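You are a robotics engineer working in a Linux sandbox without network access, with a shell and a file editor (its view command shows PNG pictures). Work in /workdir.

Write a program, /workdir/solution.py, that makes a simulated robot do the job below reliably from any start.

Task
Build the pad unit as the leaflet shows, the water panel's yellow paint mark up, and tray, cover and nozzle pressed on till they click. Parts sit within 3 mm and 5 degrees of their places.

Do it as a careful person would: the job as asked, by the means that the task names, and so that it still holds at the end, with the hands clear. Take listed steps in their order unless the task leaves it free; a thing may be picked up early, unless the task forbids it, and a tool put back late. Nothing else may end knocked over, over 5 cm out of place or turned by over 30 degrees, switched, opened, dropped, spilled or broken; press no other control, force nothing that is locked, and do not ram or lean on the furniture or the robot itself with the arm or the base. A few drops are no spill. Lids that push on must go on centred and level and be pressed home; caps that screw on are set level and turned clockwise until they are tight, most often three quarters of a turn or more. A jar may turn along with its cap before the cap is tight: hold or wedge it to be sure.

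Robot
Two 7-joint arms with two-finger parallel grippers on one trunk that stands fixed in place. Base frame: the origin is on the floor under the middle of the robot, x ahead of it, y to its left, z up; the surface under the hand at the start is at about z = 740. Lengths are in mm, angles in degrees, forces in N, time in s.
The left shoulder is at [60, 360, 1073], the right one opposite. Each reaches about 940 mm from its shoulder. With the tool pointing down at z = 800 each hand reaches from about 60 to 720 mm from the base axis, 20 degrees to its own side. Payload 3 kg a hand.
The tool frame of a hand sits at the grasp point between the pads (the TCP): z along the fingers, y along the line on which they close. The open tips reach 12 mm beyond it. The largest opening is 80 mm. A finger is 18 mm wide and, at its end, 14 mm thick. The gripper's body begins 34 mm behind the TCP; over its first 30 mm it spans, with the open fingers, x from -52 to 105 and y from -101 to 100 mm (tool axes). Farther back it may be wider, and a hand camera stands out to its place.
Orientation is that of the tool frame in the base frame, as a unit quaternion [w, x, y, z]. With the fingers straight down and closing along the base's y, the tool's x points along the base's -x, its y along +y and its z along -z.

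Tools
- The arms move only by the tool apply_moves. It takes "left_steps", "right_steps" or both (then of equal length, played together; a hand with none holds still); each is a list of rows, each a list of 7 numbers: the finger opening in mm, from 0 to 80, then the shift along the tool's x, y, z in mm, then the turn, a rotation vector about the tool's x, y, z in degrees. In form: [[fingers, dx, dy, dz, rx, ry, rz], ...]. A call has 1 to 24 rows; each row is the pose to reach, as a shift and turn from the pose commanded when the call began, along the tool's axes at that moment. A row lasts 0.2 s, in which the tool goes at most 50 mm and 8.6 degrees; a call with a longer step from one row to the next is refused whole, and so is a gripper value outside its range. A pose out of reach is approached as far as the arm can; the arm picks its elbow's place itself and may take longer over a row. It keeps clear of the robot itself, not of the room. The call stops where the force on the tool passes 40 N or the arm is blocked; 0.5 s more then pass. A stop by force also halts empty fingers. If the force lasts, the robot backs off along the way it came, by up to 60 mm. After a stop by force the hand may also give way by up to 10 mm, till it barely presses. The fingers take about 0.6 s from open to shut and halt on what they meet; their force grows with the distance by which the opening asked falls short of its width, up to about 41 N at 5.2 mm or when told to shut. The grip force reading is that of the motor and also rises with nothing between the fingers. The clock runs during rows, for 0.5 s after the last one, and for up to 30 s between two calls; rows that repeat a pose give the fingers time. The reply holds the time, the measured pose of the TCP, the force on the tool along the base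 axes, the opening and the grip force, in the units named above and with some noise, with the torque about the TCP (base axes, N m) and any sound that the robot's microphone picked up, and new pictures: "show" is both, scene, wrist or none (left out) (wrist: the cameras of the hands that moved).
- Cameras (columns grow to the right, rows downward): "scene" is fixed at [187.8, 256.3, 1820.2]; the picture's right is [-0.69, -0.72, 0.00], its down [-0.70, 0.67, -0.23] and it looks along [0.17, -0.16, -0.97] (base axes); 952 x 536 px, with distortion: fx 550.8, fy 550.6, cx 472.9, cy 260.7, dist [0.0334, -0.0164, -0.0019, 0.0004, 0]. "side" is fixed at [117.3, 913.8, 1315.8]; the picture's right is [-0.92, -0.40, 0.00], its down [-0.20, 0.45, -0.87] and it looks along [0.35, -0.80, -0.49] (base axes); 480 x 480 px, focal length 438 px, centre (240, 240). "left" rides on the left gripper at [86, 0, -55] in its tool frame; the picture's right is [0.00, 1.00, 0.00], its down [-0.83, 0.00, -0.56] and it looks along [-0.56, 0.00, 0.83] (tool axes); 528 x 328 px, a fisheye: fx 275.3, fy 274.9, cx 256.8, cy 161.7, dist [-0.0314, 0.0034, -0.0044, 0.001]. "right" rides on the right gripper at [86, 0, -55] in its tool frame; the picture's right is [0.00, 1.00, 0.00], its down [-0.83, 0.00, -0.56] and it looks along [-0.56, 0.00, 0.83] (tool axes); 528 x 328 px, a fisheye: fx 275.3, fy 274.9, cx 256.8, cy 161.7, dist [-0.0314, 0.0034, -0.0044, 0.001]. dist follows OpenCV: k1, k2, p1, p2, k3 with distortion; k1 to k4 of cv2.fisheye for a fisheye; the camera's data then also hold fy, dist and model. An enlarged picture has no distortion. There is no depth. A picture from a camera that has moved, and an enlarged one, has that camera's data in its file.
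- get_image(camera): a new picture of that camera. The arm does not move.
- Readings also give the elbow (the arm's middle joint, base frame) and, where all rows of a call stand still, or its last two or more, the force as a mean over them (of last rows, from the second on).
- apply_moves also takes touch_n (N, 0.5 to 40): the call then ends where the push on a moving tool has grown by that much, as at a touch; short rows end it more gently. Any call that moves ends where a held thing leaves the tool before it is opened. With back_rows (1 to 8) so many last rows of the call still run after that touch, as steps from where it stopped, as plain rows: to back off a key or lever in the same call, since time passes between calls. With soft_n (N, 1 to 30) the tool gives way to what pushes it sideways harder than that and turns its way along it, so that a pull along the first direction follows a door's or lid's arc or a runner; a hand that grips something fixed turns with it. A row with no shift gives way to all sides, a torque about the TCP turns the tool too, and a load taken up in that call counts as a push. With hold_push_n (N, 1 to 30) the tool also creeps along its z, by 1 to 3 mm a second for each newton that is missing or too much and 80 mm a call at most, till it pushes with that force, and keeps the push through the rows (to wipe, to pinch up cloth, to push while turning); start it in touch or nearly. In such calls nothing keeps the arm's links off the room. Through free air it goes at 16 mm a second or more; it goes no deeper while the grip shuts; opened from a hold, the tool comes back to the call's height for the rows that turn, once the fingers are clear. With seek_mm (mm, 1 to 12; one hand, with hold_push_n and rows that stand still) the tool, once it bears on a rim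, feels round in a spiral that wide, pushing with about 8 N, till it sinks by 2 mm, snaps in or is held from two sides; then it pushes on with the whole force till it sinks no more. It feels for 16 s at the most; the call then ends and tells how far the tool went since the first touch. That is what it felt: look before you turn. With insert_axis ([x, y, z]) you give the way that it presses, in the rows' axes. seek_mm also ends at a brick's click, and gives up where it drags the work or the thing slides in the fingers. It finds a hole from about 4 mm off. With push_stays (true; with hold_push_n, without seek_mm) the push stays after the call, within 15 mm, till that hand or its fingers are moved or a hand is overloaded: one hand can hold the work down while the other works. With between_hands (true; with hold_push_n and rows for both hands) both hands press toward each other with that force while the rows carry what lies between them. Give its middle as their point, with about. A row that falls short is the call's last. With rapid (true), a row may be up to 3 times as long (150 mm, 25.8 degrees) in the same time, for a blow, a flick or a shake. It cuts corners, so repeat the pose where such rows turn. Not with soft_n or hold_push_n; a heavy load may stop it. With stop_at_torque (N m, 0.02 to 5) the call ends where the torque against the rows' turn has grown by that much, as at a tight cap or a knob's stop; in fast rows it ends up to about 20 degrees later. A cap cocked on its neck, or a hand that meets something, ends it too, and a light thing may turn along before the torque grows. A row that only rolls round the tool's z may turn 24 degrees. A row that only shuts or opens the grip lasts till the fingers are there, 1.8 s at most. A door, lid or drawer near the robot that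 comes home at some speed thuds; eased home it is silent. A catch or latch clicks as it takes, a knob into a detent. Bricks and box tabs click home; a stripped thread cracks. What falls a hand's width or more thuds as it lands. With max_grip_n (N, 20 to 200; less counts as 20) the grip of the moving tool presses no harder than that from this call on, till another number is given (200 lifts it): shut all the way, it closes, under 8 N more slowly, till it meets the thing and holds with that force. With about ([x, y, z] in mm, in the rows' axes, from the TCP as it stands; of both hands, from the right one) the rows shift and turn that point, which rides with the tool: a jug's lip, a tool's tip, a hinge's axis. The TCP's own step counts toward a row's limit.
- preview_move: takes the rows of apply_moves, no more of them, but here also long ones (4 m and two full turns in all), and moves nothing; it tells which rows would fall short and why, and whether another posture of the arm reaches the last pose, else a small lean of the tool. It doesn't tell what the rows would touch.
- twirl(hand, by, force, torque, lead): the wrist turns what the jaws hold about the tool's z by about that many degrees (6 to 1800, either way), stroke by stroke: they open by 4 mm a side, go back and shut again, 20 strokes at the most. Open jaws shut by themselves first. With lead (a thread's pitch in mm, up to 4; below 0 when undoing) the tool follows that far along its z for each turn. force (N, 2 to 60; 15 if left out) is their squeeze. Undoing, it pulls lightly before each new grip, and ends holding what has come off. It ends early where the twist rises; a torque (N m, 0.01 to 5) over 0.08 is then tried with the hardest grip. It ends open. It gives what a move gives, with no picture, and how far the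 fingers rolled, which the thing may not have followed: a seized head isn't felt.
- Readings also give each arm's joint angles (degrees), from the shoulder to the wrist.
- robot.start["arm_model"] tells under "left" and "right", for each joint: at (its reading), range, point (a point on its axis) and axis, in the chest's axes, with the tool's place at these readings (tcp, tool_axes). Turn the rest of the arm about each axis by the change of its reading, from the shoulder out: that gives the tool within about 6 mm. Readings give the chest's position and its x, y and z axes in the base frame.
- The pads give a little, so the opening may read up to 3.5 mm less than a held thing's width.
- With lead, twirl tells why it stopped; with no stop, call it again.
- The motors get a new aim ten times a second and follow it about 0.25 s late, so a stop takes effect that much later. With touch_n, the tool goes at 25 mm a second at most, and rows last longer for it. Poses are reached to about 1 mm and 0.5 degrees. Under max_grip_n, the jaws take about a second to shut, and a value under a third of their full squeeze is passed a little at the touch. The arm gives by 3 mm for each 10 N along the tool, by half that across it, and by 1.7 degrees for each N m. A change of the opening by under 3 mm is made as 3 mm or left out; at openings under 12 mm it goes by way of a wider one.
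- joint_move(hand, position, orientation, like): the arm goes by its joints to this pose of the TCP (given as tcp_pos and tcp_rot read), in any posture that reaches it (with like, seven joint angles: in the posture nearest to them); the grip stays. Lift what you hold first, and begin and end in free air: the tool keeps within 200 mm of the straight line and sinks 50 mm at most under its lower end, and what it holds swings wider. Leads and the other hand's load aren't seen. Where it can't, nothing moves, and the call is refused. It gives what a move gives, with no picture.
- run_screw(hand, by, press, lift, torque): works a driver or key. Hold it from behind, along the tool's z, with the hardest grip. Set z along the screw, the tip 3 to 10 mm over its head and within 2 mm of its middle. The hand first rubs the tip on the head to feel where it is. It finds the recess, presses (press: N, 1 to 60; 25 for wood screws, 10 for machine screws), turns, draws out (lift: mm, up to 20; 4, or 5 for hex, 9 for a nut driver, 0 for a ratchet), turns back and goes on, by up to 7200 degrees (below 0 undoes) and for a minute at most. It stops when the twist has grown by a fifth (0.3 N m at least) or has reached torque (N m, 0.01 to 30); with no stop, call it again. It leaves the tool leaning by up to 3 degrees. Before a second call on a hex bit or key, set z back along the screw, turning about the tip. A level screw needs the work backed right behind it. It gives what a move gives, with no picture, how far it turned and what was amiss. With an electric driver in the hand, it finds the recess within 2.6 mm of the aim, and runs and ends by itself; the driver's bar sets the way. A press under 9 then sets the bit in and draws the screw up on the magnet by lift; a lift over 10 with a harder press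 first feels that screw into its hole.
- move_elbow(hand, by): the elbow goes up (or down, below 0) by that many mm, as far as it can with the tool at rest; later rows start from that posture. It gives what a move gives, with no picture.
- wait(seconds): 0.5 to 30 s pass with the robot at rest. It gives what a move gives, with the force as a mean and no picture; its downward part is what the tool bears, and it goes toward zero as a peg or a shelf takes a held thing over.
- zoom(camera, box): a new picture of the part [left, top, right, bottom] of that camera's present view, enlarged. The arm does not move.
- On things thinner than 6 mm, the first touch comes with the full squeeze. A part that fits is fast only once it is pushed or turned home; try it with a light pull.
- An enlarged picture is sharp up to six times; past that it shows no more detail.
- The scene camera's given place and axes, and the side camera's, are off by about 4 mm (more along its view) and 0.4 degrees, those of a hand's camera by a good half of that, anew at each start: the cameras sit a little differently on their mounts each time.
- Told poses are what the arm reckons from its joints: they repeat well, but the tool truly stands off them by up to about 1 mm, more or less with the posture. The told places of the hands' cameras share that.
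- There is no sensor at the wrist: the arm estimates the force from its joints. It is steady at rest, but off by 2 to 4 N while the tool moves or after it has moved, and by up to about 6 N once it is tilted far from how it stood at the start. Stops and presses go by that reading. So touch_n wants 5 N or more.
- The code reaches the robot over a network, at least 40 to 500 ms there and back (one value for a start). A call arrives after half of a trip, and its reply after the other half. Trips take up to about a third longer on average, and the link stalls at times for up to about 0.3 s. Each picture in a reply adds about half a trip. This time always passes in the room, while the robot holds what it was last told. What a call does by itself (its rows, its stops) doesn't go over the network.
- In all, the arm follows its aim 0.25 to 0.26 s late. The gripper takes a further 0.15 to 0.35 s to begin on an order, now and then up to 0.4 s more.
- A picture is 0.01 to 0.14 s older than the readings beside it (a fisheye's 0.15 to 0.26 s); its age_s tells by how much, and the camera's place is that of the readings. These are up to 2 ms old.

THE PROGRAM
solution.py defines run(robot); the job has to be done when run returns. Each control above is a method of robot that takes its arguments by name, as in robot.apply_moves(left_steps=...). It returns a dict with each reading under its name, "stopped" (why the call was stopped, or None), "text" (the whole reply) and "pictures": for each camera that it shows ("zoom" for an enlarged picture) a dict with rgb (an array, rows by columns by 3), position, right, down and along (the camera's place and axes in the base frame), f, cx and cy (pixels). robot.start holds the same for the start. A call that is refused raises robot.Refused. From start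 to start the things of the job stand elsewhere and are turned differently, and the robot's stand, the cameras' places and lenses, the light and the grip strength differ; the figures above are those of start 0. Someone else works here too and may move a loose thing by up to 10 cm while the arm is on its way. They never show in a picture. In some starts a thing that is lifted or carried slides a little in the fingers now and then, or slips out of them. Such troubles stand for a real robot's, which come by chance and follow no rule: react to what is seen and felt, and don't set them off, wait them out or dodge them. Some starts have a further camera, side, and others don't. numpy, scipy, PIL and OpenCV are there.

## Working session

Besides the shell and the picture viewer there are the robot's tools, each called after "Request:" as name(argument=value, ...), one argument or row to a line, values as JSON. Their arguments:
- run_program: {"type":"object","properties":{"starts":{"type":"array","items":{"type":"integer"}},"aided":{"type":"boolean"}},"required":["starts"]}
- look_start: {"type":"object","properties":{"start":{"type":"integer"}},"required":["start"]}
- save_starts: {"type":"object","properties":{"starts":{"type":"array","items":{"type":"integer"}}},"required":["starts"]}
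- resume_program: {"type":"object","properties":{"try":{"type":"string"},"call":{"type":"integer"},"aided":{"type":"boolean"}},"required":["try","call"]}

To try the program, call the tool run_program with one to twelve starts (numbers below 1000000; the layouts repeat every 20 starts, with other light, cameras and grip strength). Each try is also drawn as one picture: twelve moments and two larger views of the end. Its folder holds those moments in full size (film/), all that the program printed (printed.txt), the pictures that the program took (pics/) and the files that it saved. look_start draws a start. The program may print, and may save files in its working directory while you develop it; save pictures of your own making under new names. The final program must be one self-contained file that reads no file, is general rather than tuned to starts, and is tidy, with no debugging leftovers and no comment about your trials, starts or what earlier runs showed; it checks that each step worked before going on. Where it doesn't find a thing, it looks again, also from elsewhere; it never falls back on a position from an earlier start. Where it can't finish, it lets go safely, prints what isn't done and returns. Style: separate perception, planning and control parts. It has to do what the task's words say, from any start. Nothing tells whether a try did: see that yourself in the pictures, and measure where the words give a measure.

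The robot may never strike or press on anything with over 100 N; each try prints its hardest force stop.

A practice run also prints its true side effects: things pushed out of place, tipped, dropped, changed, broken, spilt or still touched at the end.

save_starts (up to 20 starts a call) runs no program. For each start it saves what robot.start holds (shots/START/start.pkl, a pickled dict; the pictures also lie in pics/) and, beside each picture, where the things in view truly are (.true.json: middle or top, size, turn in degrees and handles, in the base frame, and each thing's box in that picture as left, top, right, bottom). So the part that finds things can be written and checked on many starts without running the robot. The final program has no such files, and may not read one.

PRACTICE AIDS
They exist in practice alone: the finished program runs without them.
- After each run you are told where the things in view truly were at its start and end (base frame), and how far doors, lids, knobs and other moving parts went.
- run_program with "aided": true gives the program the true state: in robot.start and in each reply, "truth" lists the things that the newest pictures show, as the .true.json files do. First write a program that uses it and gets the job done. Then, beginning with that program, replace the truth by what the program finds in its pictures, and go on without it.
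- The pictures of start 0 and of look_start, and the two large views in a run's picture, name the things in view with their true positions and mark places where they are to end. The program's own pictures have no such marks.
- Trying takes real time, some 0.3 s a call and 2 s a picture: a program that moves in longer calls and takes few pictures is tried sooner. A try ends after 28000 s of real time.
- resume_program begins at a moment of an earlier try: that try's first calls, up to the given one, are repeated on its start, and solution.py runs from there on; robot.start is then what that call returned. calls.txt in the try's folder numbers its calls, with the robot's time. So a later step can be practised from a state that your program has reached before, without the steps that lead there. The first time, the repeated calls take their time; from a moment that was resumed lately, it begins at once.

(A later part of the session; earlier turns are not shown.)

View /workdir/v/m.png

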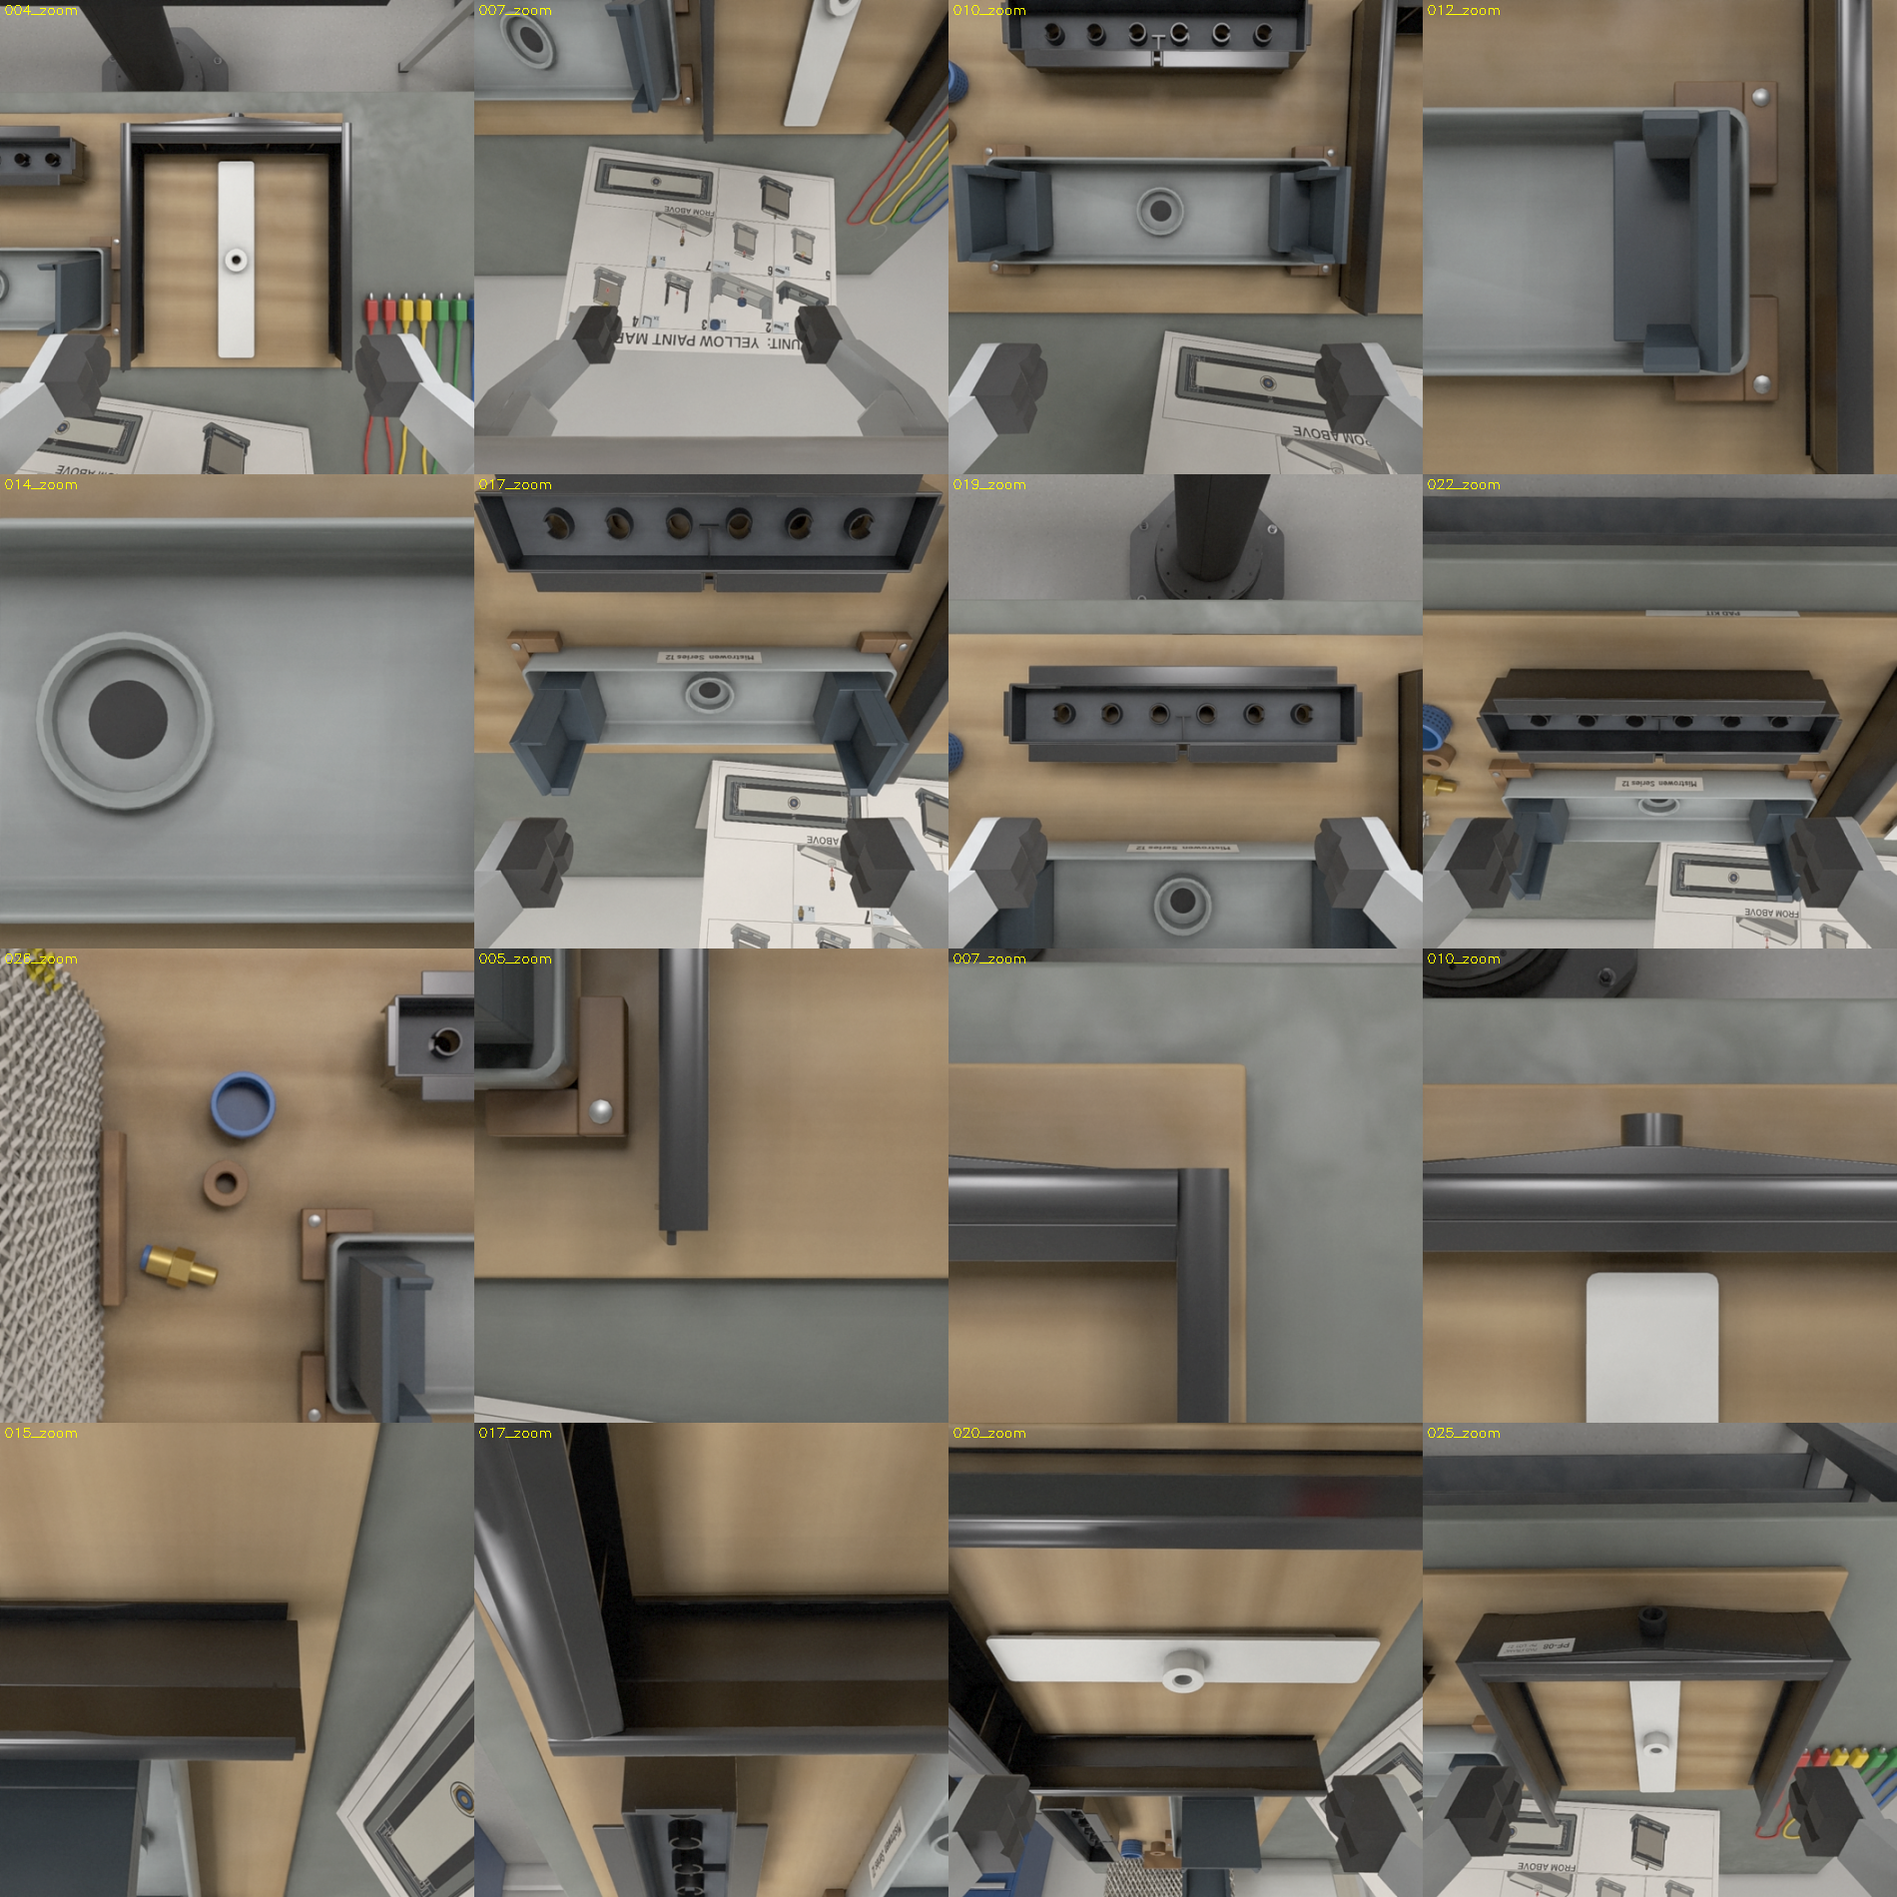

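View /workdir/v/m2.png

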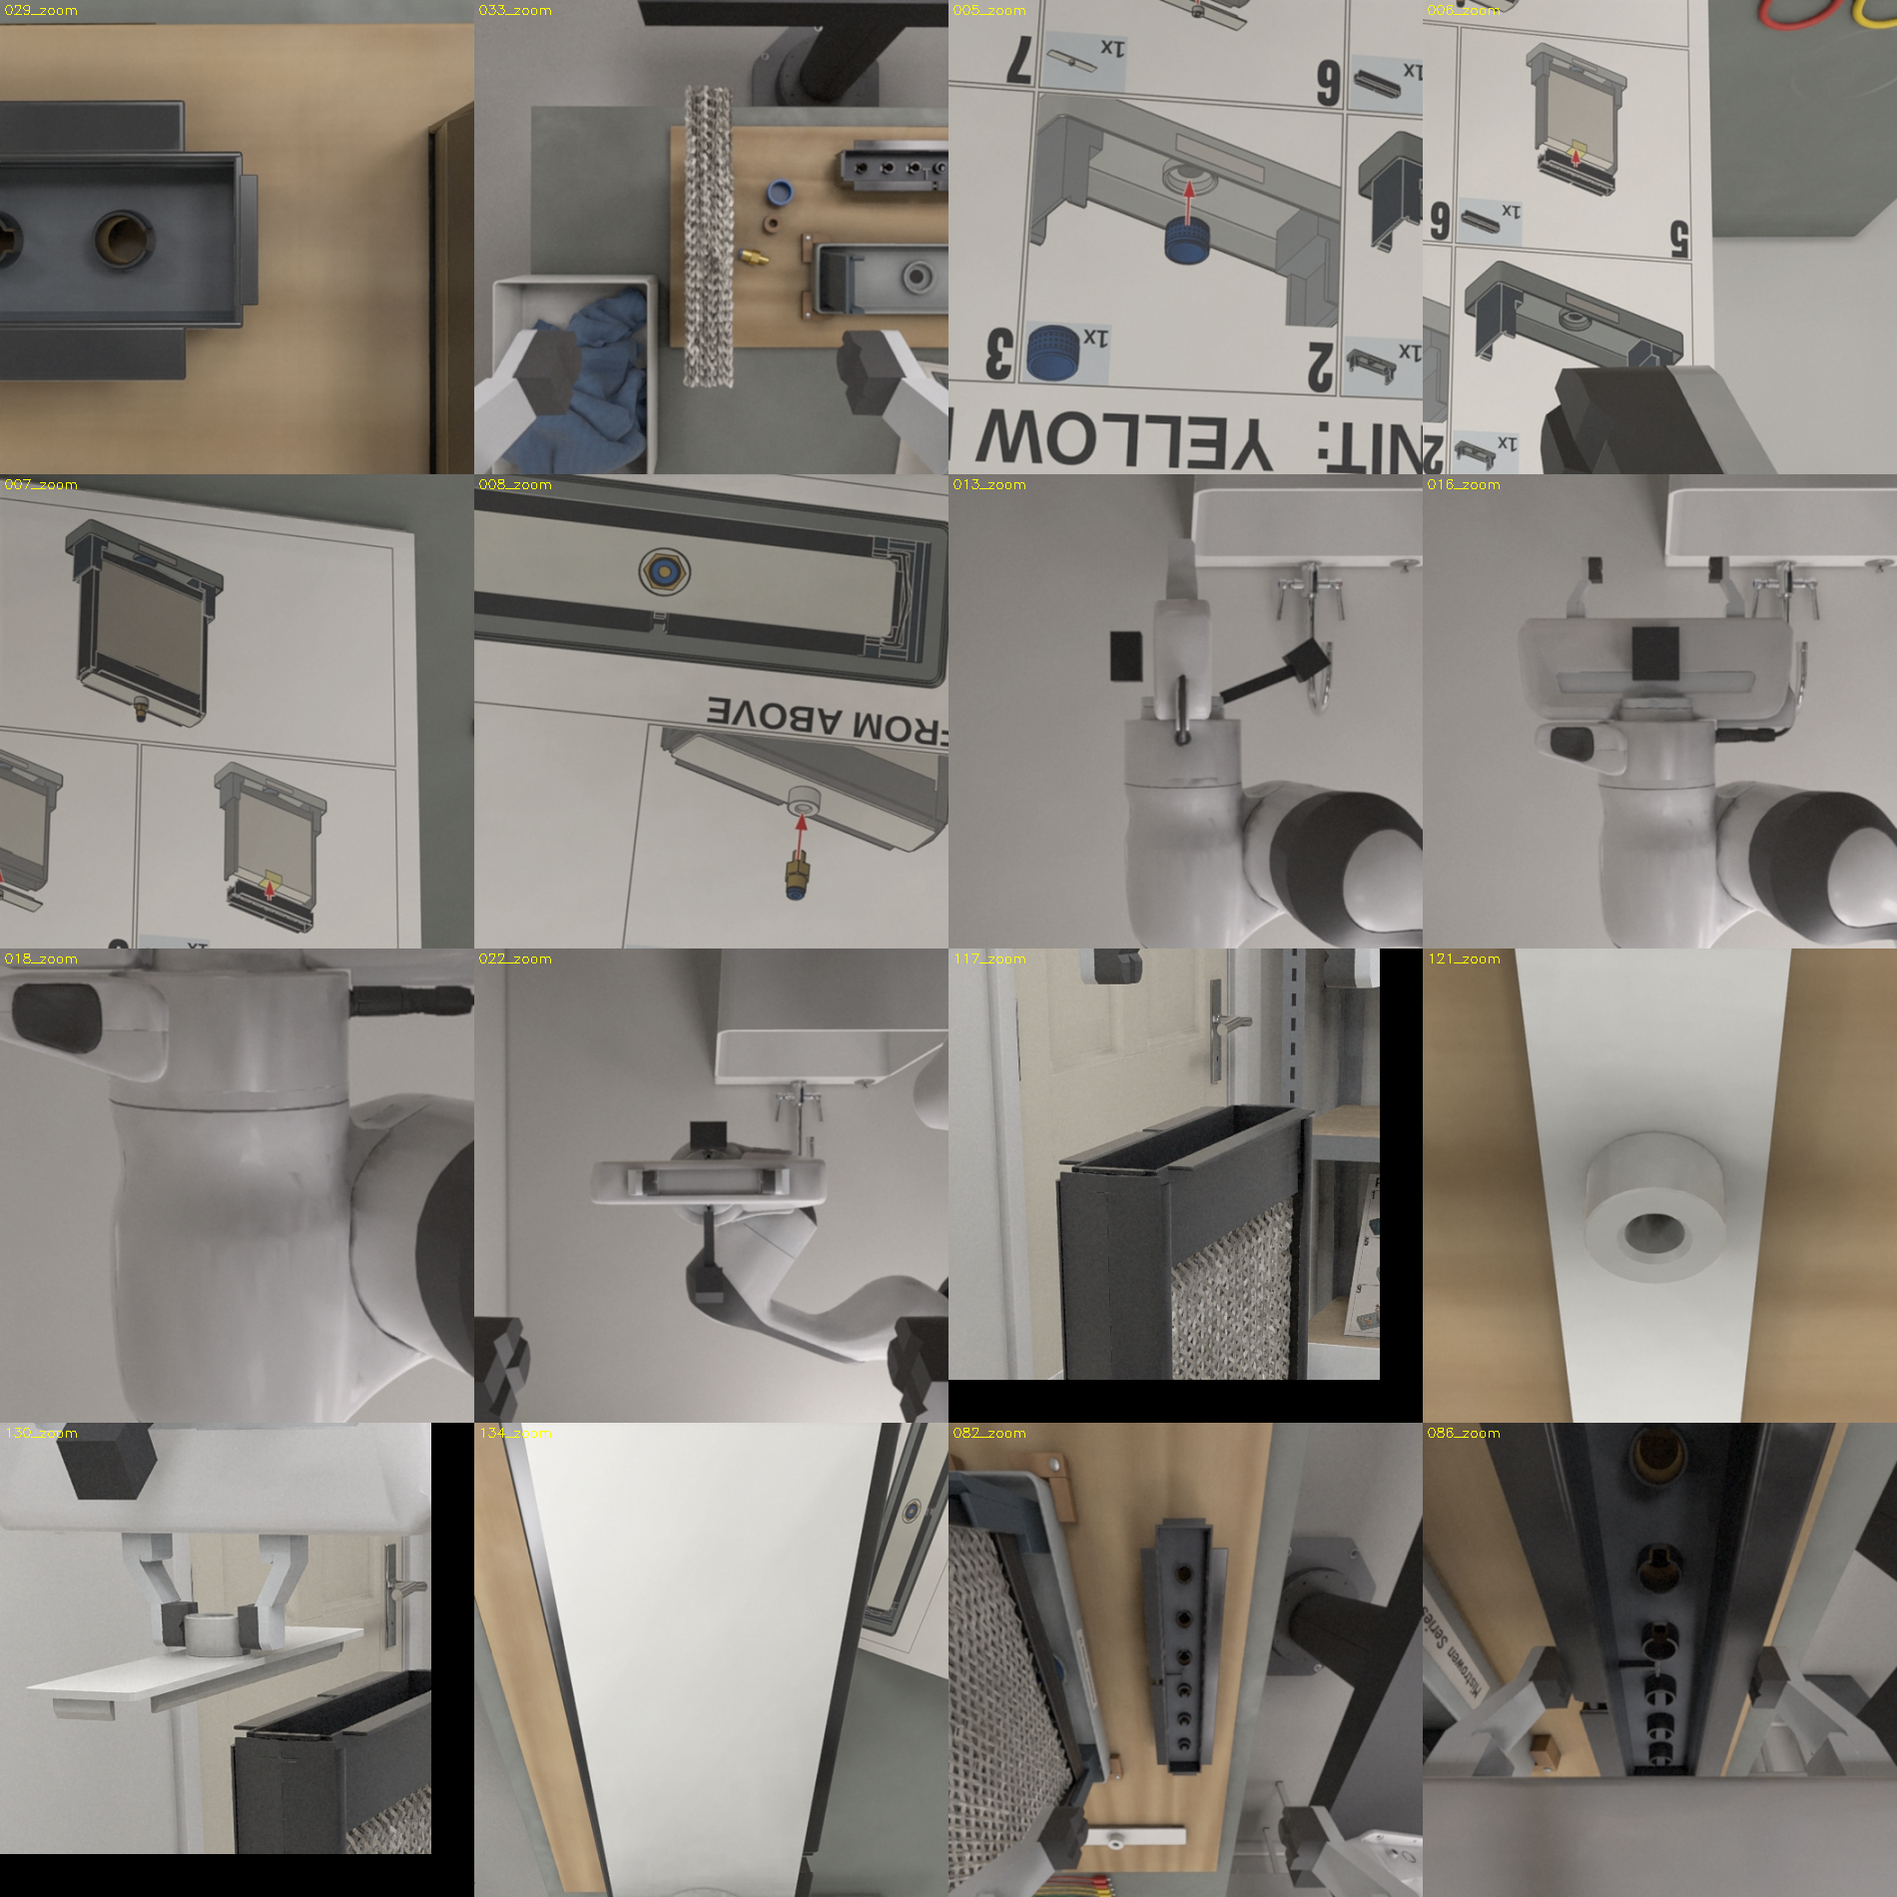

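```bash
cd /workdir && for r in 012 013 014 015; do echo == $r; cut -c1-420 runs/${r}_start7/printed.txt; done; cat dev/e5.py; tail -30 runs/015_start7/calls.txt | cut -c1-250
```

```text
== 012
   T {'name': 'short pad frame', 'centre': [590.0, -65.0, 1020.0], 'yaw': -90.0, 'tilt': 1, 'foot_top_z': [864.0, 1176.0]}
  go left [ 567. -194.  902.] at [ 567.8 -194.9  913.7] err 11.8 0.5 stopped in row 20 (left hand): the force on the tool changed by as much as was asked; the  F [-1.0, 1.0, 0.1]
down t 54.5 [567.8, -194.9, 913.7] F [-1.0, 1.0, 0.1] M [-0.49, 0.08, 0.22] w 12.1 30.0 q [60, 46, -1, 96, -115, 71, -34] ["stopped in row 20 (left hand): the force on the tool changed by as much as was asked; the commanded pose now lies on the row's line, as far along as t"]
open t 55.8 [567.3, -193.5, 913.7] F [-0.1, 0.7, 0.2] M [-0.25, 0.02, 0.27] w 35.1 0.1 q [60, 45, -1, 96, -115, 71, -34] []
   T {'name': 'short pad frame', 'centre': [590.0, -65.0, 933.0], 'yaw': -90.0, 'tilt': 0, 'foot_top_z': [779.0, 1088.0]}
   T {'name': 'drain base', 'centre': [590.0, -65.0, 804.0], 'yaw': -90.0, 'tilt': 0, 'foot_top_z': [752.0, 857.0]}
at t 67.0 [469.9, -379.8, 984.6] F [0.3, 0.5, 2.1] M [0.0, 0.01, 0.04] w 71.8 0.0 q [-11, -17, 9, 150, 3, 46, -5] []
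grip t 69.1 [470.1, -380.3, 984.7] F [0.7, -0.4, 1.9] M [-0.11, 0.2, 0.19] w 41.0 30.5 q [-11, -17, 8, 151, 3, 46, -6] []
lift t 75.7 [529.9, -379.2, 1384.6] F [-0.4, -0.4, -1.5] M [0.04, 0.12, -0.06] w 41.0 29.9 q [-10, -7, 7, 80, 1, 108, -3] []
turn t 83.3 [590.1, -320.7, 1389.6] F [0.3, 2.6, -0.6] M [-0.4, -0.09, 0.47] w 41.0 30.7 q [-22, 0, 2, 100, 86, 111, 80] []
   T {'name': 'small water panel', 'centre': [590.0, -214.0, 1330.0], 'yaw': -90.0, 'tilt': 0, 'foot_top_z': [1207.0, 1454.0]}
over t 86.7 [590.0, -172.1, 1296.5] F [0.3, 2.1, 0.7] M [-0.56, -0.12, 0.36] w 41.0 30.2 q [-13, -4, 10, 116, 90, 93, 68] []
   T {'name': 'small water panel', 'centre': [591.0, -66.0, 1236.0], 'yaw': -90.0, 'tilt': 0, 'foot_top_z': [1113.0, 1359.0]}
== 013
in t 89.6 [590.5, -171.8, 1250.1] F [0.2, 4.0, 0.3] M [-0.57, 0.11, 0.41] w 41.0 30.4 q [-13, -2, 10, 119, 89, 92, 63] []
in t 96.2 [590.0, -171.4, 1104.0] F [0.4, 3.1, 0.9] M [-0.65, 0.16, 0.61] w 41.0 30.1 q [-12, 9, 10, 125, 88, 90, 46] []
   T {'name': 'small water panel', 'centre': [591.0, -65.0, 1044.0], 'yaw': -90.0, 'tilt': 0, 'foot_top_z': [921.0, 1167.0]}
grip t 103.4 [589.6, -72.9, 1150.2] F [0.7, 0.5, 1.1] M [0.04, 0.25, 0.01] w 41.0 30.0 q [64, 28, -34, 74, 15, 83, -59] []
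  go left [ 590.  -73. 1020.] at [ 591.1  -73.3 1044.8] err 24.8 0.4 stopped in row 20 (left hand): the force on the tool changed by as much as was asked; the  F [-0.5, -0.2, 0.2]
seat t 111.5 [591.1, -73.3, 1044.8] F [-0.5, -0.2, 0.2] M [0.09, 0.03, 0.12] w 41.0 29.8 q [66, 29, -34, 86, 17, 69, -60] ["stopped in row 20 (left hand): the force on the tool changed by as much as was asked; the commanded pose now lies on the row's line, as far along as t"]
   T {'name': 'small water panel', 'centre': [591.0, -65.0, 938.0], 'yaw': -90.0, 'tilt': 0, 'foot_top_z': [815.0, 1061.0]}
   T {'name': 'short pad frame', 'centre': [590.0, -65.0, 933.0], 'yaw': -90.0, 'tilt': 0, 'foot_top_z': [779.0, 1088.0]}
   T {'name': 'small water panel', 'centre': [591.0, -65.0, 938.0], 'yaw': -90.0, 'tilt': 0, 'foot_top_z': [815.0, 1061.0]}
above t 125.4 [430.8, -84.0, 1000.7] F [0.2, -0.9, 0.1] M [0.04, -0.01, -0.16] w 80.0 0.0 q [16, -10, 21, 140, 5, 49, -57] []
grip t 130.4 [430.1, -84.3, 803.1] F [0.8, -0.7, 0.8] M [0.01, 0.27, -0.17] w 70.2 29.8 q [19, 19, 15, 144, -14, 19, -43] []
  go right [ 430.  -85. 1170.] at [ 428.7  -86.7 1169.7] err 2.2 0.2  F [-0.3, 0.2, -1.4]
   T {'name': 'black water tray', 'centre': [429.0, -67.0, 1144.0], 'yaw': -90.0, 'tilt': 0, 'foot_top_z': [1118.0, 1169.0]}
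 2.5 (528, 528, 3) 635.8 263.2 263.0 [ 430.3  222.2 1116.1] [-0.0012 -0.9892  0.1464]
   T {'name': 'black water tray', 'centre': [590.0, -65.0, 1122.0], 'yaw': -90.0, 'tilt': 0, 'foot_top_z': [1097.0, 1147.0]}
== 014
  go right [ 590.  -85. 1075.] at [ 590.2  -84.7 1092.5] err 17.5 0.4 stopped in row 19 (right hand): the force on the tool changed by as much as was asked; the F [0.4, -1.3, 1.0]
in t 148.6 [590.2, -84.7, 1092.5] F [0.4, -1.3, 1.0] M [0.05, -0.03, 0.01] w 70.2 30.2 q [10, 8, 18, 106, -3, 67, -61] ["stopped in row 19 (right hand): the force on the tool changed by as much as was asked; the commanded pose now lies on the row's line, as far along as "]
   T {'name': 'short pad frame', 'centre': [590.0, -65.0, 933.0], 'yaw': -90.0, 'tilt': 0, 'foot_top_z': [779.0, 1088.0]}
   T {'name': 'small water panel', 'centre': [591.0, -65.0, 938.0], 'yaw': -90.0, 'tilt': 0, 'foot_top_z': [815.0, 1061.0]}
   T {'name': 'black water tray', 'centre': [590.0, -65.0, 1066.0], 'yaw': -89.0, 'tilt': 0, 'foot_top_z': [1041.0, 1092.0]}
push 12 t 151.8 [590.4, -84.6, 1092.3] F [-1.4, -2.4, 11.9] M [0.04, 0.23, 0.07] w 70.2 29.7 q [10, 8, 18, 106, -3, 67, -61] []
   T {'name': 'black water tray', 'centre': [590.0, -65.0, 1066.0], 'yaw': -89.0, 'tilt': 0, 'foot_top_z': [1041.0, 1092.0]}
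push 20 t 154.5 [590.4, -84.7, 1091.9] F [-1.8, -1.2, 19.3] M [-0.07, 0.21, 0.01] w 70.2 29.8 q [10, 8, 18, 106, -2, 66, -61] []
   T {'name': 'black water tray', 'centre': [590.0, -65.0, 1066.0], 'yaw': -89.0, 'tilt': 0, 'foot_top_z': [1040.0, 1092.0]}
push 28 t 157.1 [590.3, -84.5, 1091.2] F [-2.9, -1.7, 26.5] M [-0.19, 0.3, -0.03] w 70.2 29.7 q [10, 8, 18, 106, -3, 66, -61] ['heard: snap']
   T {'name': 'black water tray', 'centre': [590.0, -65.0, 1065.0], 'yaw': -89.0, 'tilt': 0, 'foot_top_z': [1040.0, 1090.0]}
  go right [ 590.  -85. 1200.] at [ 589.   -84.9 1184.7] err 15.3 0.4  F [0.8, -0.2, -1.1]
   T {'name': 'short pad frame', 'centre': [591.0, -65.0, 933.0], 'yaw': -90.0, 'tilt': 0, 'foot_top_z': [779.0, 1088.0]}
   T {'name': 'small water panel', 'centre': [591.0, -65.0, 938.0], 'yaw': -90.0, 'tilt': 0, 'foot_top_z': [815.0, 1061.0]}
   T {'name': 'black water tray', 'centre': [591.0, -65.0, 1065.0], 'yaw': -89.0, 'tilt': 0, 'foot_top_z': [1040.0, 1090.0]}
 4 (528, 528, 3) 1069.4 263.0 262.5 [414.9 256.9 905.6] [ 0.7099 -0.0021 -0.7044]
at t 175.2 [555.4, 256.6, 778.2] F [-0.7, -0.1, 0.9] M [-0.21, -0.05, 0.12] w 44.9 0.0 q [35, 28, -20, 134, 25, 22, -6] []
grip t 176.5 [555.3, 256.7, 778.2] F [-0.6, -0.1, 1.0] M [-0.21, -0.03, 0.13] w 26.1 30.1 q [35, 28, -20, 134, 25, 22, -6] []
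  go left [ 555.  257. 1150.] at [ 554.   259.2 1150.2] err 2.4 0.5  F [0.5, -0.3, -1.3]
   T {'name': 'splash cover', 'centre': [553.0, 260.0, 1137.0], 'yaw': 0.0, 'tilt': 0, 'foot_top_z': [1124.0, 1151.0]}
over t 186.4 [588.9, -64.9, 1129.9] F [0.7, 0.5, -0.7] M [-0.18, 0.12, 0.06] w 26.1 30.1 q [57, 24, -24, 79, 10, 79, -57] []
   T {'name': 'splash cover', 'centre': [589.0, -64.0, 1117.0], 'yaw': -90.0, 'tilt': 0, 'foot_top_z': [1103.0, 1131.0]}
== 015
  go left [ 591.  -66. 1095.] at [ 591.   -66.2 1110. ] err 15.0 0.2 stopped in row 7 (left hand): the force on the tool changed by as much as was asked; the c F [-1.1, -1.0, 0.1]
in t 189.5 [591.0, -66.2, 1110.0] F [-1.1, -1.0, 0.1] M [0.0, -0.05, 0.22] w 26.1 29.6 q [57, 25, -23, 81, 10, 76, -57] ["stopped in row 7 (left hand): the force on the tool changed by as much as was asked; the commanded pose now lies on the row's line, as far along as th"]
   T {'name': 'splash cover', 'centre': [591.0, -65.0, 1097.0], 'yaw': -90.0, 'tilt': 0, 'foot_top_z': [1084.0, 1111.0]}
push 10 t 192.1 [590.8, -66.2, 1109.9] F [-1.5, -0.6, 9.6] M [0.13, 0.13, 0.21] w 26.1 30.6 q [57, 25, -23, 81, 10, 76, -57] []
   T {'name': 'splash cover', 'centre': [591.0, -65.0, 1097.0], 'yaw': -90.0, 'tilt': 0, 'foot_top_z': [1084.0, 1111.0]}
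push 16 t 194.8 [590.9, -66.3, 1109.8] F [-1.7, -0.3, 16.2] M [0.18, 0.23, 0.24] w 26.1 30.1 q [57, 25, -23, 81, 10, 76, -56] []
   T {'name': 'splash cover', 'centre': [591.0, -65.0, 1097.0], 'yaw': -90.0, 'tilt': 0, 'foot_top_z': [1083.0, 1111.0]}
push 22 t 197.3 [590.7, -66.3, 1108.6] F [-2.6, -0.6, 20.9] M [0.08, 0.29, 0.24] w 26.1 29.9 q [57, 25, -23, 81, 10, 76, -57] ['heard: snap']
   T {'name': 'splash cover', 'centre': [591.0, -65.0, 1096.0], 'yaw': -90.0, 'tilt': 0, 'foot_top_z': [1082.0, 1110.0]}
push 28 t 200.0 [591.1, -66.3, 1108.6] F [-3.4, 0.1, 27.2] M [0.04, 0.3, 0.19] w 26.1 30.3 q [57, 24, -23, 82, 10, 75, -57] []
   T {'name': 'splash cover', 'centre': [592.0, -65.0, 1096.0], 'yaw': -90.0, 'tilt': 0, 'foot_top_z': [1082.0, 1110.0]}
  go left [ 590.  -65. 1200.] at [ 589.9  -65.3 1182.3] err 17.7 0.7  F [-0.3, -0.4, -0.9]
  go left [ 450.  300. 1200.] at [ 449.8  300.4 1198. ] err 2.0 0.4  F [0.4, -0.6, -0.6]
   T {'name': 'black water tray', 'centre': [591.0, -66.0, 1065.0], 'yaw': -90.0, 'tilt': 0, 'foot_top_z': [1040.0, 1090.0]}
   T {'name': 'splash cover', 'centre': [591.0, -66.0, 1096.0], 'yaw': -90.0, 'tilt': 0, 'foot_top_z': [1083.0, 1110.0]}
 6 (528, 528, 3) 1629.1 262.6 261.8 [ 559.3 -313.   960.9] [-0.0034 -0.0012 -1.    ]
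 6 (528, 528, 3) 1629.1 262.6 261.8 [ 419.  -311.3  903.4] [ 0.7056 -0.0085 -0.7086]
def run(robot):
    x=X(robot); bx,by=530,-20; X0,Y0=bx+60,by-45
    T=rot([0,0,1],-90)@DOWN
    def tr(*n): x.last['truth']=x.pic('side')['truth']; x.truth(*n)
    x.go('left',[X0+1,Y0-1,1120],T)
    x.go('left',[X0+1,Y0-1,1095],T,mm=2.5,touch_n=6); x.say('in','left'); tr('cover')
    for f in (10,16,22,28):
        x.last=robot.apply_moves(left_steps=[[0,0,0,0,0,0,0]]*8,hold_push_n=f); x.say('push %d'%f,'left'); tr('cover')
    x.go('left',g=50); x.go('left',[X0,Y0,1200],T); x.go('left',[450,300,1200],T); tr('tray','cover')
    x.view('right',[560,-312,762],[0,0,-1],[0,1,0],200,(6,))
    x.view('right',[560,-312,762],[1,0,-1],[0,1,0],200,(6,))
    x.zoomat('side',[X0,Y0+50,1080],4)
93 171.6 s apply_moves
94 175.2 s apply_moves
95 176.5 s apply_moves
96 180.2 s apply_moves
97 180.4 s get_image
98 183.8 s apply_moves
99 184.0 s get_image
100 184.3 s zoom
101 186.4 s apply_moves
102 187.3 s apply_moves
103 189.5 s apply_moves
104 189.7 s get_image
105 192.1 s apply_moves
106 192.3 s get_image
107 194.8 s apply_moves
108 194.9 s get_image
109 197.3 s apply_moves
110 197.6 s get_image
111 200.0 s apply_moves
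112 200.2 s get_image
113 202.0 s apply_moves
114 203.4 s apply_moves
115 206.1 s apply_moves
116 206.3 s get_image
117 209.1 s apply_moves
118 209.3 s zoom
119 211.6 s apply_moves
120 211.8 s zoom
121 212.1 s get_image
122 212.4 s zoom
```

```bash
cd /workdir && sed -n '/^def run/,$p' runs/006_start7/solution.py; cut -c1-330 runs/006_start7/printed.txt; sed -n '/^def run/,$p' runs/012_start7/solution.py; sed -n '/^def run/,$p' runs/013_start7/solution.py; cat runs/003_start7/pics/010_zoom.json
```

```text
def run(robot):
    x=X(robot); bx,by=530,-20; X0,Y0=bx+60,by-45
    print(robot.start.keys())
    x.go('left',[450,300,1150],DOWN)
    G=rot([0,0,1],-90)@DOWN
    x.go('right',[464,-275,1100],G,g=60)
    x.go('right',[464,-275,800],G)
    x.go('right',[464,-275,772],G,mm=10); x.say('at','right')
    x.go('right',g=0,max_grip_n=25); x.say('grip','right')
    x.go('right',[464,-275,920],G); x.say('lift','right')
    x.go('right',[X0,Y0,920],DOWN)
    x.go('right',[X0,Y0,800],DOWN); x.say('above','right')
    x.zoomat('right',[X0,Y0,770],2.5)
    x.go('right',[X0,Y0,765],DOWN,mm=3,touch_n=6); x.say('down','right')
    x.go('right',g=52); x.go('right',[X0,Y0,920],DOWN)
    x.zoomat('right',[X0,Y0,770],4); x.truth('strainer')
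    x.go('right',[X0-150,Y0-250,1150],DOWN,g=80)
    G=rot([0,0,1],180)@DOWN; s=112
    P=np.array([bx-133+s,by+277-127.5,801.])
    x.go('left',[450,200,1100],rot([0,0,1],-90)@DOWN); x.say('turn','left')
    x.go('left',P+[0,0,100],G,g=45); x.say('turn','left')
    x.go('left',P,G,mm=20); x.say('at','left')
    x.go('left',g=0,max_grip_n=200); x.say('grip','left')
    x.zoomat('left',P,2)
    x.go('left',P+[0,0,40],G,mm=10,hold=3); x.say('lift','left')
    x.zoomat('side',[bx,by+277,820],3); x.truth('frame')
    x.go('left',P+[0,0,250],G,mm=25,hold=3); x.say('lift','left')
    U=rot([0,1,0],-90)@G
    x.go('left',[X0-21.5,Y0-127.5+130,797+s+150],U,mm=20,deg=4,hold=3); x.say('upright','left')
    x.go('left',[X0-21.5,Y0-127.5,797+s+95],U,mm=20,deg=4,hold=3); x.say('over','left')
    x.zoomat('side',[X0,Y0,980],2); x.truth('frame')
    x.zoomat('scene',[X0,Y0,980],3)
    x.pic('left')
dict_keys(['stopped', 'text', 'time', 'left_tcp_pos', 'left_tcp_rot', 'left_wrist_force', 'left_moment', 'left_width', 'left_grasp_force', 'left_joint angles', 'left_elbow', 'right_tcp_pos', 'right_tcp_rot', 'right_wrist_force', 'right_moment', 'right_width', 'right_grasp_force', 'right_joint angles', 'right_elbow', 'chest posit
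  go right [ 464. -275.  772.] at [ 465.  -274.6  781.7] err 9.8 1.3 None F [-6.4, -3.0, 24.7] [0.4, 17.8, 7.9, 151.9, -17.9, 9.7, 115.7]
at t 9.0 [465.0, -274.6, 781.7] F [-6.4, -3.0, 24.7] M [-0.28, -0.43, -0.29] w 58.9 0.1 q [0, 18, 8, 152, -18, 10, 116] None []
  go right [ 465.  -274.6  781.7] at [ 469.8 -274.6  781.4] err 4.8 0.5 None F [3.9, -2.3, 20.4] [0.2, 18.2, 8.0, 151.4, -17.7, 9.2, 115.3]
grip t 10.9 [469.8, -274.6, 781.4] F [3.9, -2.3, 20.4] M [-0.33, -0.43, -0.19] w 35.9 23.5 q [0, 18, 8, 151, -18, 9, 115] None []
  go right [ 464. -275.  920.] at [ 463.1 -275.1  911.1] err 8.9 1.9 None F [0.4, 1.3, -1.2] [-2.6, -6.0, 14.7, 152.3, 3.7, 35.3, 99.0]
lift t 12.5 [463.1, -275.1, 911.1] F [0.4, 1.3, -1.2] M [-0.22, 0.0, -0.06] w 35.9 23.8 q [-3, -6, 15, 152, 4, 35, 99] None []
above t 17.2 [589.6, -65.6, 801.0] F [-0.4, -0.2, 1.4] M [-0.02, 0.14, -0.07] w 35.9 22.8 q [8, 36, 20, 113, -21, 34, 43] None []
  go right [590. -65. 765.] at [589.6 -65.1 788. ] err 23.0 0.3 stopped in row 6 (right hand): the force on the tool changed by as much as was asked; the commanded pose now lies on the row's line, as far along as the tool got F [0.4, -0.4, 1.8] [9.2, 37.7, 19.6, 112.8, -21.8, 33.1, 43.5]
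down t 19.8 [589.6, -65.1, 788.0] F [0.4, -0.4, 1.8] M [-0.11, 0.12, 0.03] w 35.9 23.5 q [9, 38, 20, 113, -22, 33, 44] stopped in row 6 (right hand): the force on the tool changed by as much as was asked; the commanded pose now lies on the row's line, as far along as the tool got ["stopped in row 6 (right hand): the force on the
   T {'name': 'drain strainer', 'centre': [590.0, -65.0, 770.0], 'yaw': -15.0, 'tilt': 0, 'foot_top_z': [758.0, 782.0]}
turn t 29.4 [449.7, 200.3, 1100.1] F [0.2, 0.4, -0.5] M [-0.19, 0.26, 0.12] w 80.0 0.0 q [39, -24, -15, 138, -7, 65, -62] None []
turn t 32.8 [509.8, 128.6, 901.3] F [-0.3, 0.7, 0.8] M [-0.11, 0.13, 0.19] w 44.9 0.1 q [48, 9, -20, 136, 6, 36, -157] None []
at t 34.7 [509.4, 129.6, 801.3] F [0.2, 0.4, 0.3] M [0.11, 0.18, 0.21] w 44.9 0.1 q [45, 24, -16, 135, 17, 23, -165] None []
grip t 36.7 [509.2, 129.6, 801.5] F [-0.6, 0.8, 1.6] M [-0.12, 0.5, 0.25] w 12.1 30.1 q [45, 23, -16, 135, 17, 23, -166] None []
Traceback (most recent call last):
  File "solution.py", line 91, in run
    x.zoomat('left',P,2)
    ~~~~~~~~^^^^^^^^^^^^
  File "solution.py", line 65, in zoomat
    r=s.r.zoom(camera=cam,box=[float(x) for x in (u[0]-W/k/2,u[1]-H/k/2,u[0]+W/k/2,u[1]+H/k/2)])
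Refused: 405.0707316995078 is not a number from 0 to 328
def run(robot):
    x=X(robot); bx,by=530,-20; X0,Y0=bx+60,by-45
    G=rot([0,0,1],180)@DOWN; s=112
    P=np.array([bx-133+s,by+277-127.5,803.5])
    x.go('left',P,G,mm=20)
    x.go('left',P,G,g=0,max_grip_n=200)
    x.go('left',P+[0,0,40],G,mm=10)
    x.go('left',P+[0,0,250],G,mm=25)
    U=rot([0,1,0],-90)@G
    x.go('left',[X0-23,Y0-127.5+130,797+s+150],U,mm=20,deg=4)
    U=rot([0,0,1],-.5)@U
    P=np.array([X0-23,Y0-127.5-1.5,800+s])
    x.go('left',P+[0,0,90],U,mm=20,deg=4,hold=3); x.last['truth']=x.pic('side')['truth']; x.truth('frame')
    x.go('left',P+[0,0,-10],U,mm=5,touch_n=10); x.say('down','left')
    x.go('left',g=35); x.say('open','left')
    x.last['truth']=x.pic('side')['truth']; x.truth('frame','base')
    p,R=x.pose('left')
    x.go('left',p+[-70,0,20],U); x.go('left',p+[-110,200,200],U)
    x.go('left',[400,250,1200],rot([0,0,1],-90)@DOWN,g=80)
    P=np.array([bx-60,by-360,985.])
    x.go('right',P+[0,0,100],DOWN,g=70); x.go('right',P,DOWN,mm=20); x.say('at','right')
    x.go('right',g=0,max_grip_n=200); x.say('grip','right')
    x.go('right',P+[0,0,60],DOWN,mm=12,hold=3)
    x.go('right',P+[60,0,400],DOWN,mm=25,hold=3); x.say('lift','right')
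    F=frame([0,1,0],[1,0,0])
    x.go('right',[X0,Y0-106.5-150,1390],F,mm=20,deg=4); x.say('turn','right'); x.last['truth']=x.pic('side')['truth']; x.truth('panel')
    x.go('right',[X0,Y0-106.5,1088+183+25],F,mm=20,deg=4,hold=3); x.say('over','right')
    x.zoomat('side',[X0,Y0,1130],2); x.truth('panel')
    x.zoomat('scene',[X0,Y0,1130],2.5)
def run(robot):
    x=X(robot); bx,by=530,-20; X0,Y0=bx+60,by-45
    F=frame([0,1,0],[1,0,0]); T=rot([0,0,1],-90)@DOWN
    def tr(*n): x.last['truth']=x.pic('side')['truth']; x.truth(*n)
    x.go('right',[X0,Y0-106.5,1250],F,mm=5,touch_n=6); x.say('in','right')
    x.go('right',[X0,Y0-106.5,1104],F,mm=10,touch_n=6); x.say('in','right'); tr('panel')
    x.go('left',[X0,Y0+100,1230],T,g=70); x.go('left',[X0,Y0-8,1200],T); x.go('left',[X0,Y0-8,1150],T,mm=15)
    x.go('left',g=0,max_grip_n=200); x.say('grip','left')
    x.go('right',g=70); x.go('right',[X0,Y0-106.5-100,1120],F)
    x.go('left',[X0,Y0-8,1020],T,mm=6,touch_n=6); x.say('seat','left'); tr('panel')
    x.go('left',g=65); x.go('left',[X0,Y0-8,1150],T); x.go('left',[450,300,1200],T); tr('panel','frame')
    x.go('right',[450,-350,1150],DOWN,g=80)
    G=rot([0,0,1],90)@DOWN
    x.go('right',[430,-65-20,1000],G); x.say('above','right')
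    x.zoomat('right',[430,-65,790],1.5)
    x.go('right',[430,-65-20,803],G,mm=20); x.go('right',g=0); x.say('grip','right')
    x.zoomat('right',[430,-85,800],1.5)
    x.go('right',[430,-85,1170],G,mm=25); tr('tray')
    x.zoomat('side',[430,-65,1150],4)
    x.view('left',[430,-65+60,1150],[0,-1,.15],[1,0,0],230,(2.5,))
    x.go('left',[450,300,1200],T)
    x.go('right',[X0,Y0-20,1170],G); x.go('right',[X0,Y0-20,1148],G); tr('tray')
    x.zoomat('side',[X0,Y0,1100],4)
{"position": [580.3, -42.1, 1117.8], "right": [-0.0054, 1.0, 0.0013], "down": [0.9942, 0.0053, 0.1077], "along": [0.1077, 0.0018, -0.9942], "f": 389.3, "cx": 263.3, "cy": 263.3, "age_s": 0.174}
```

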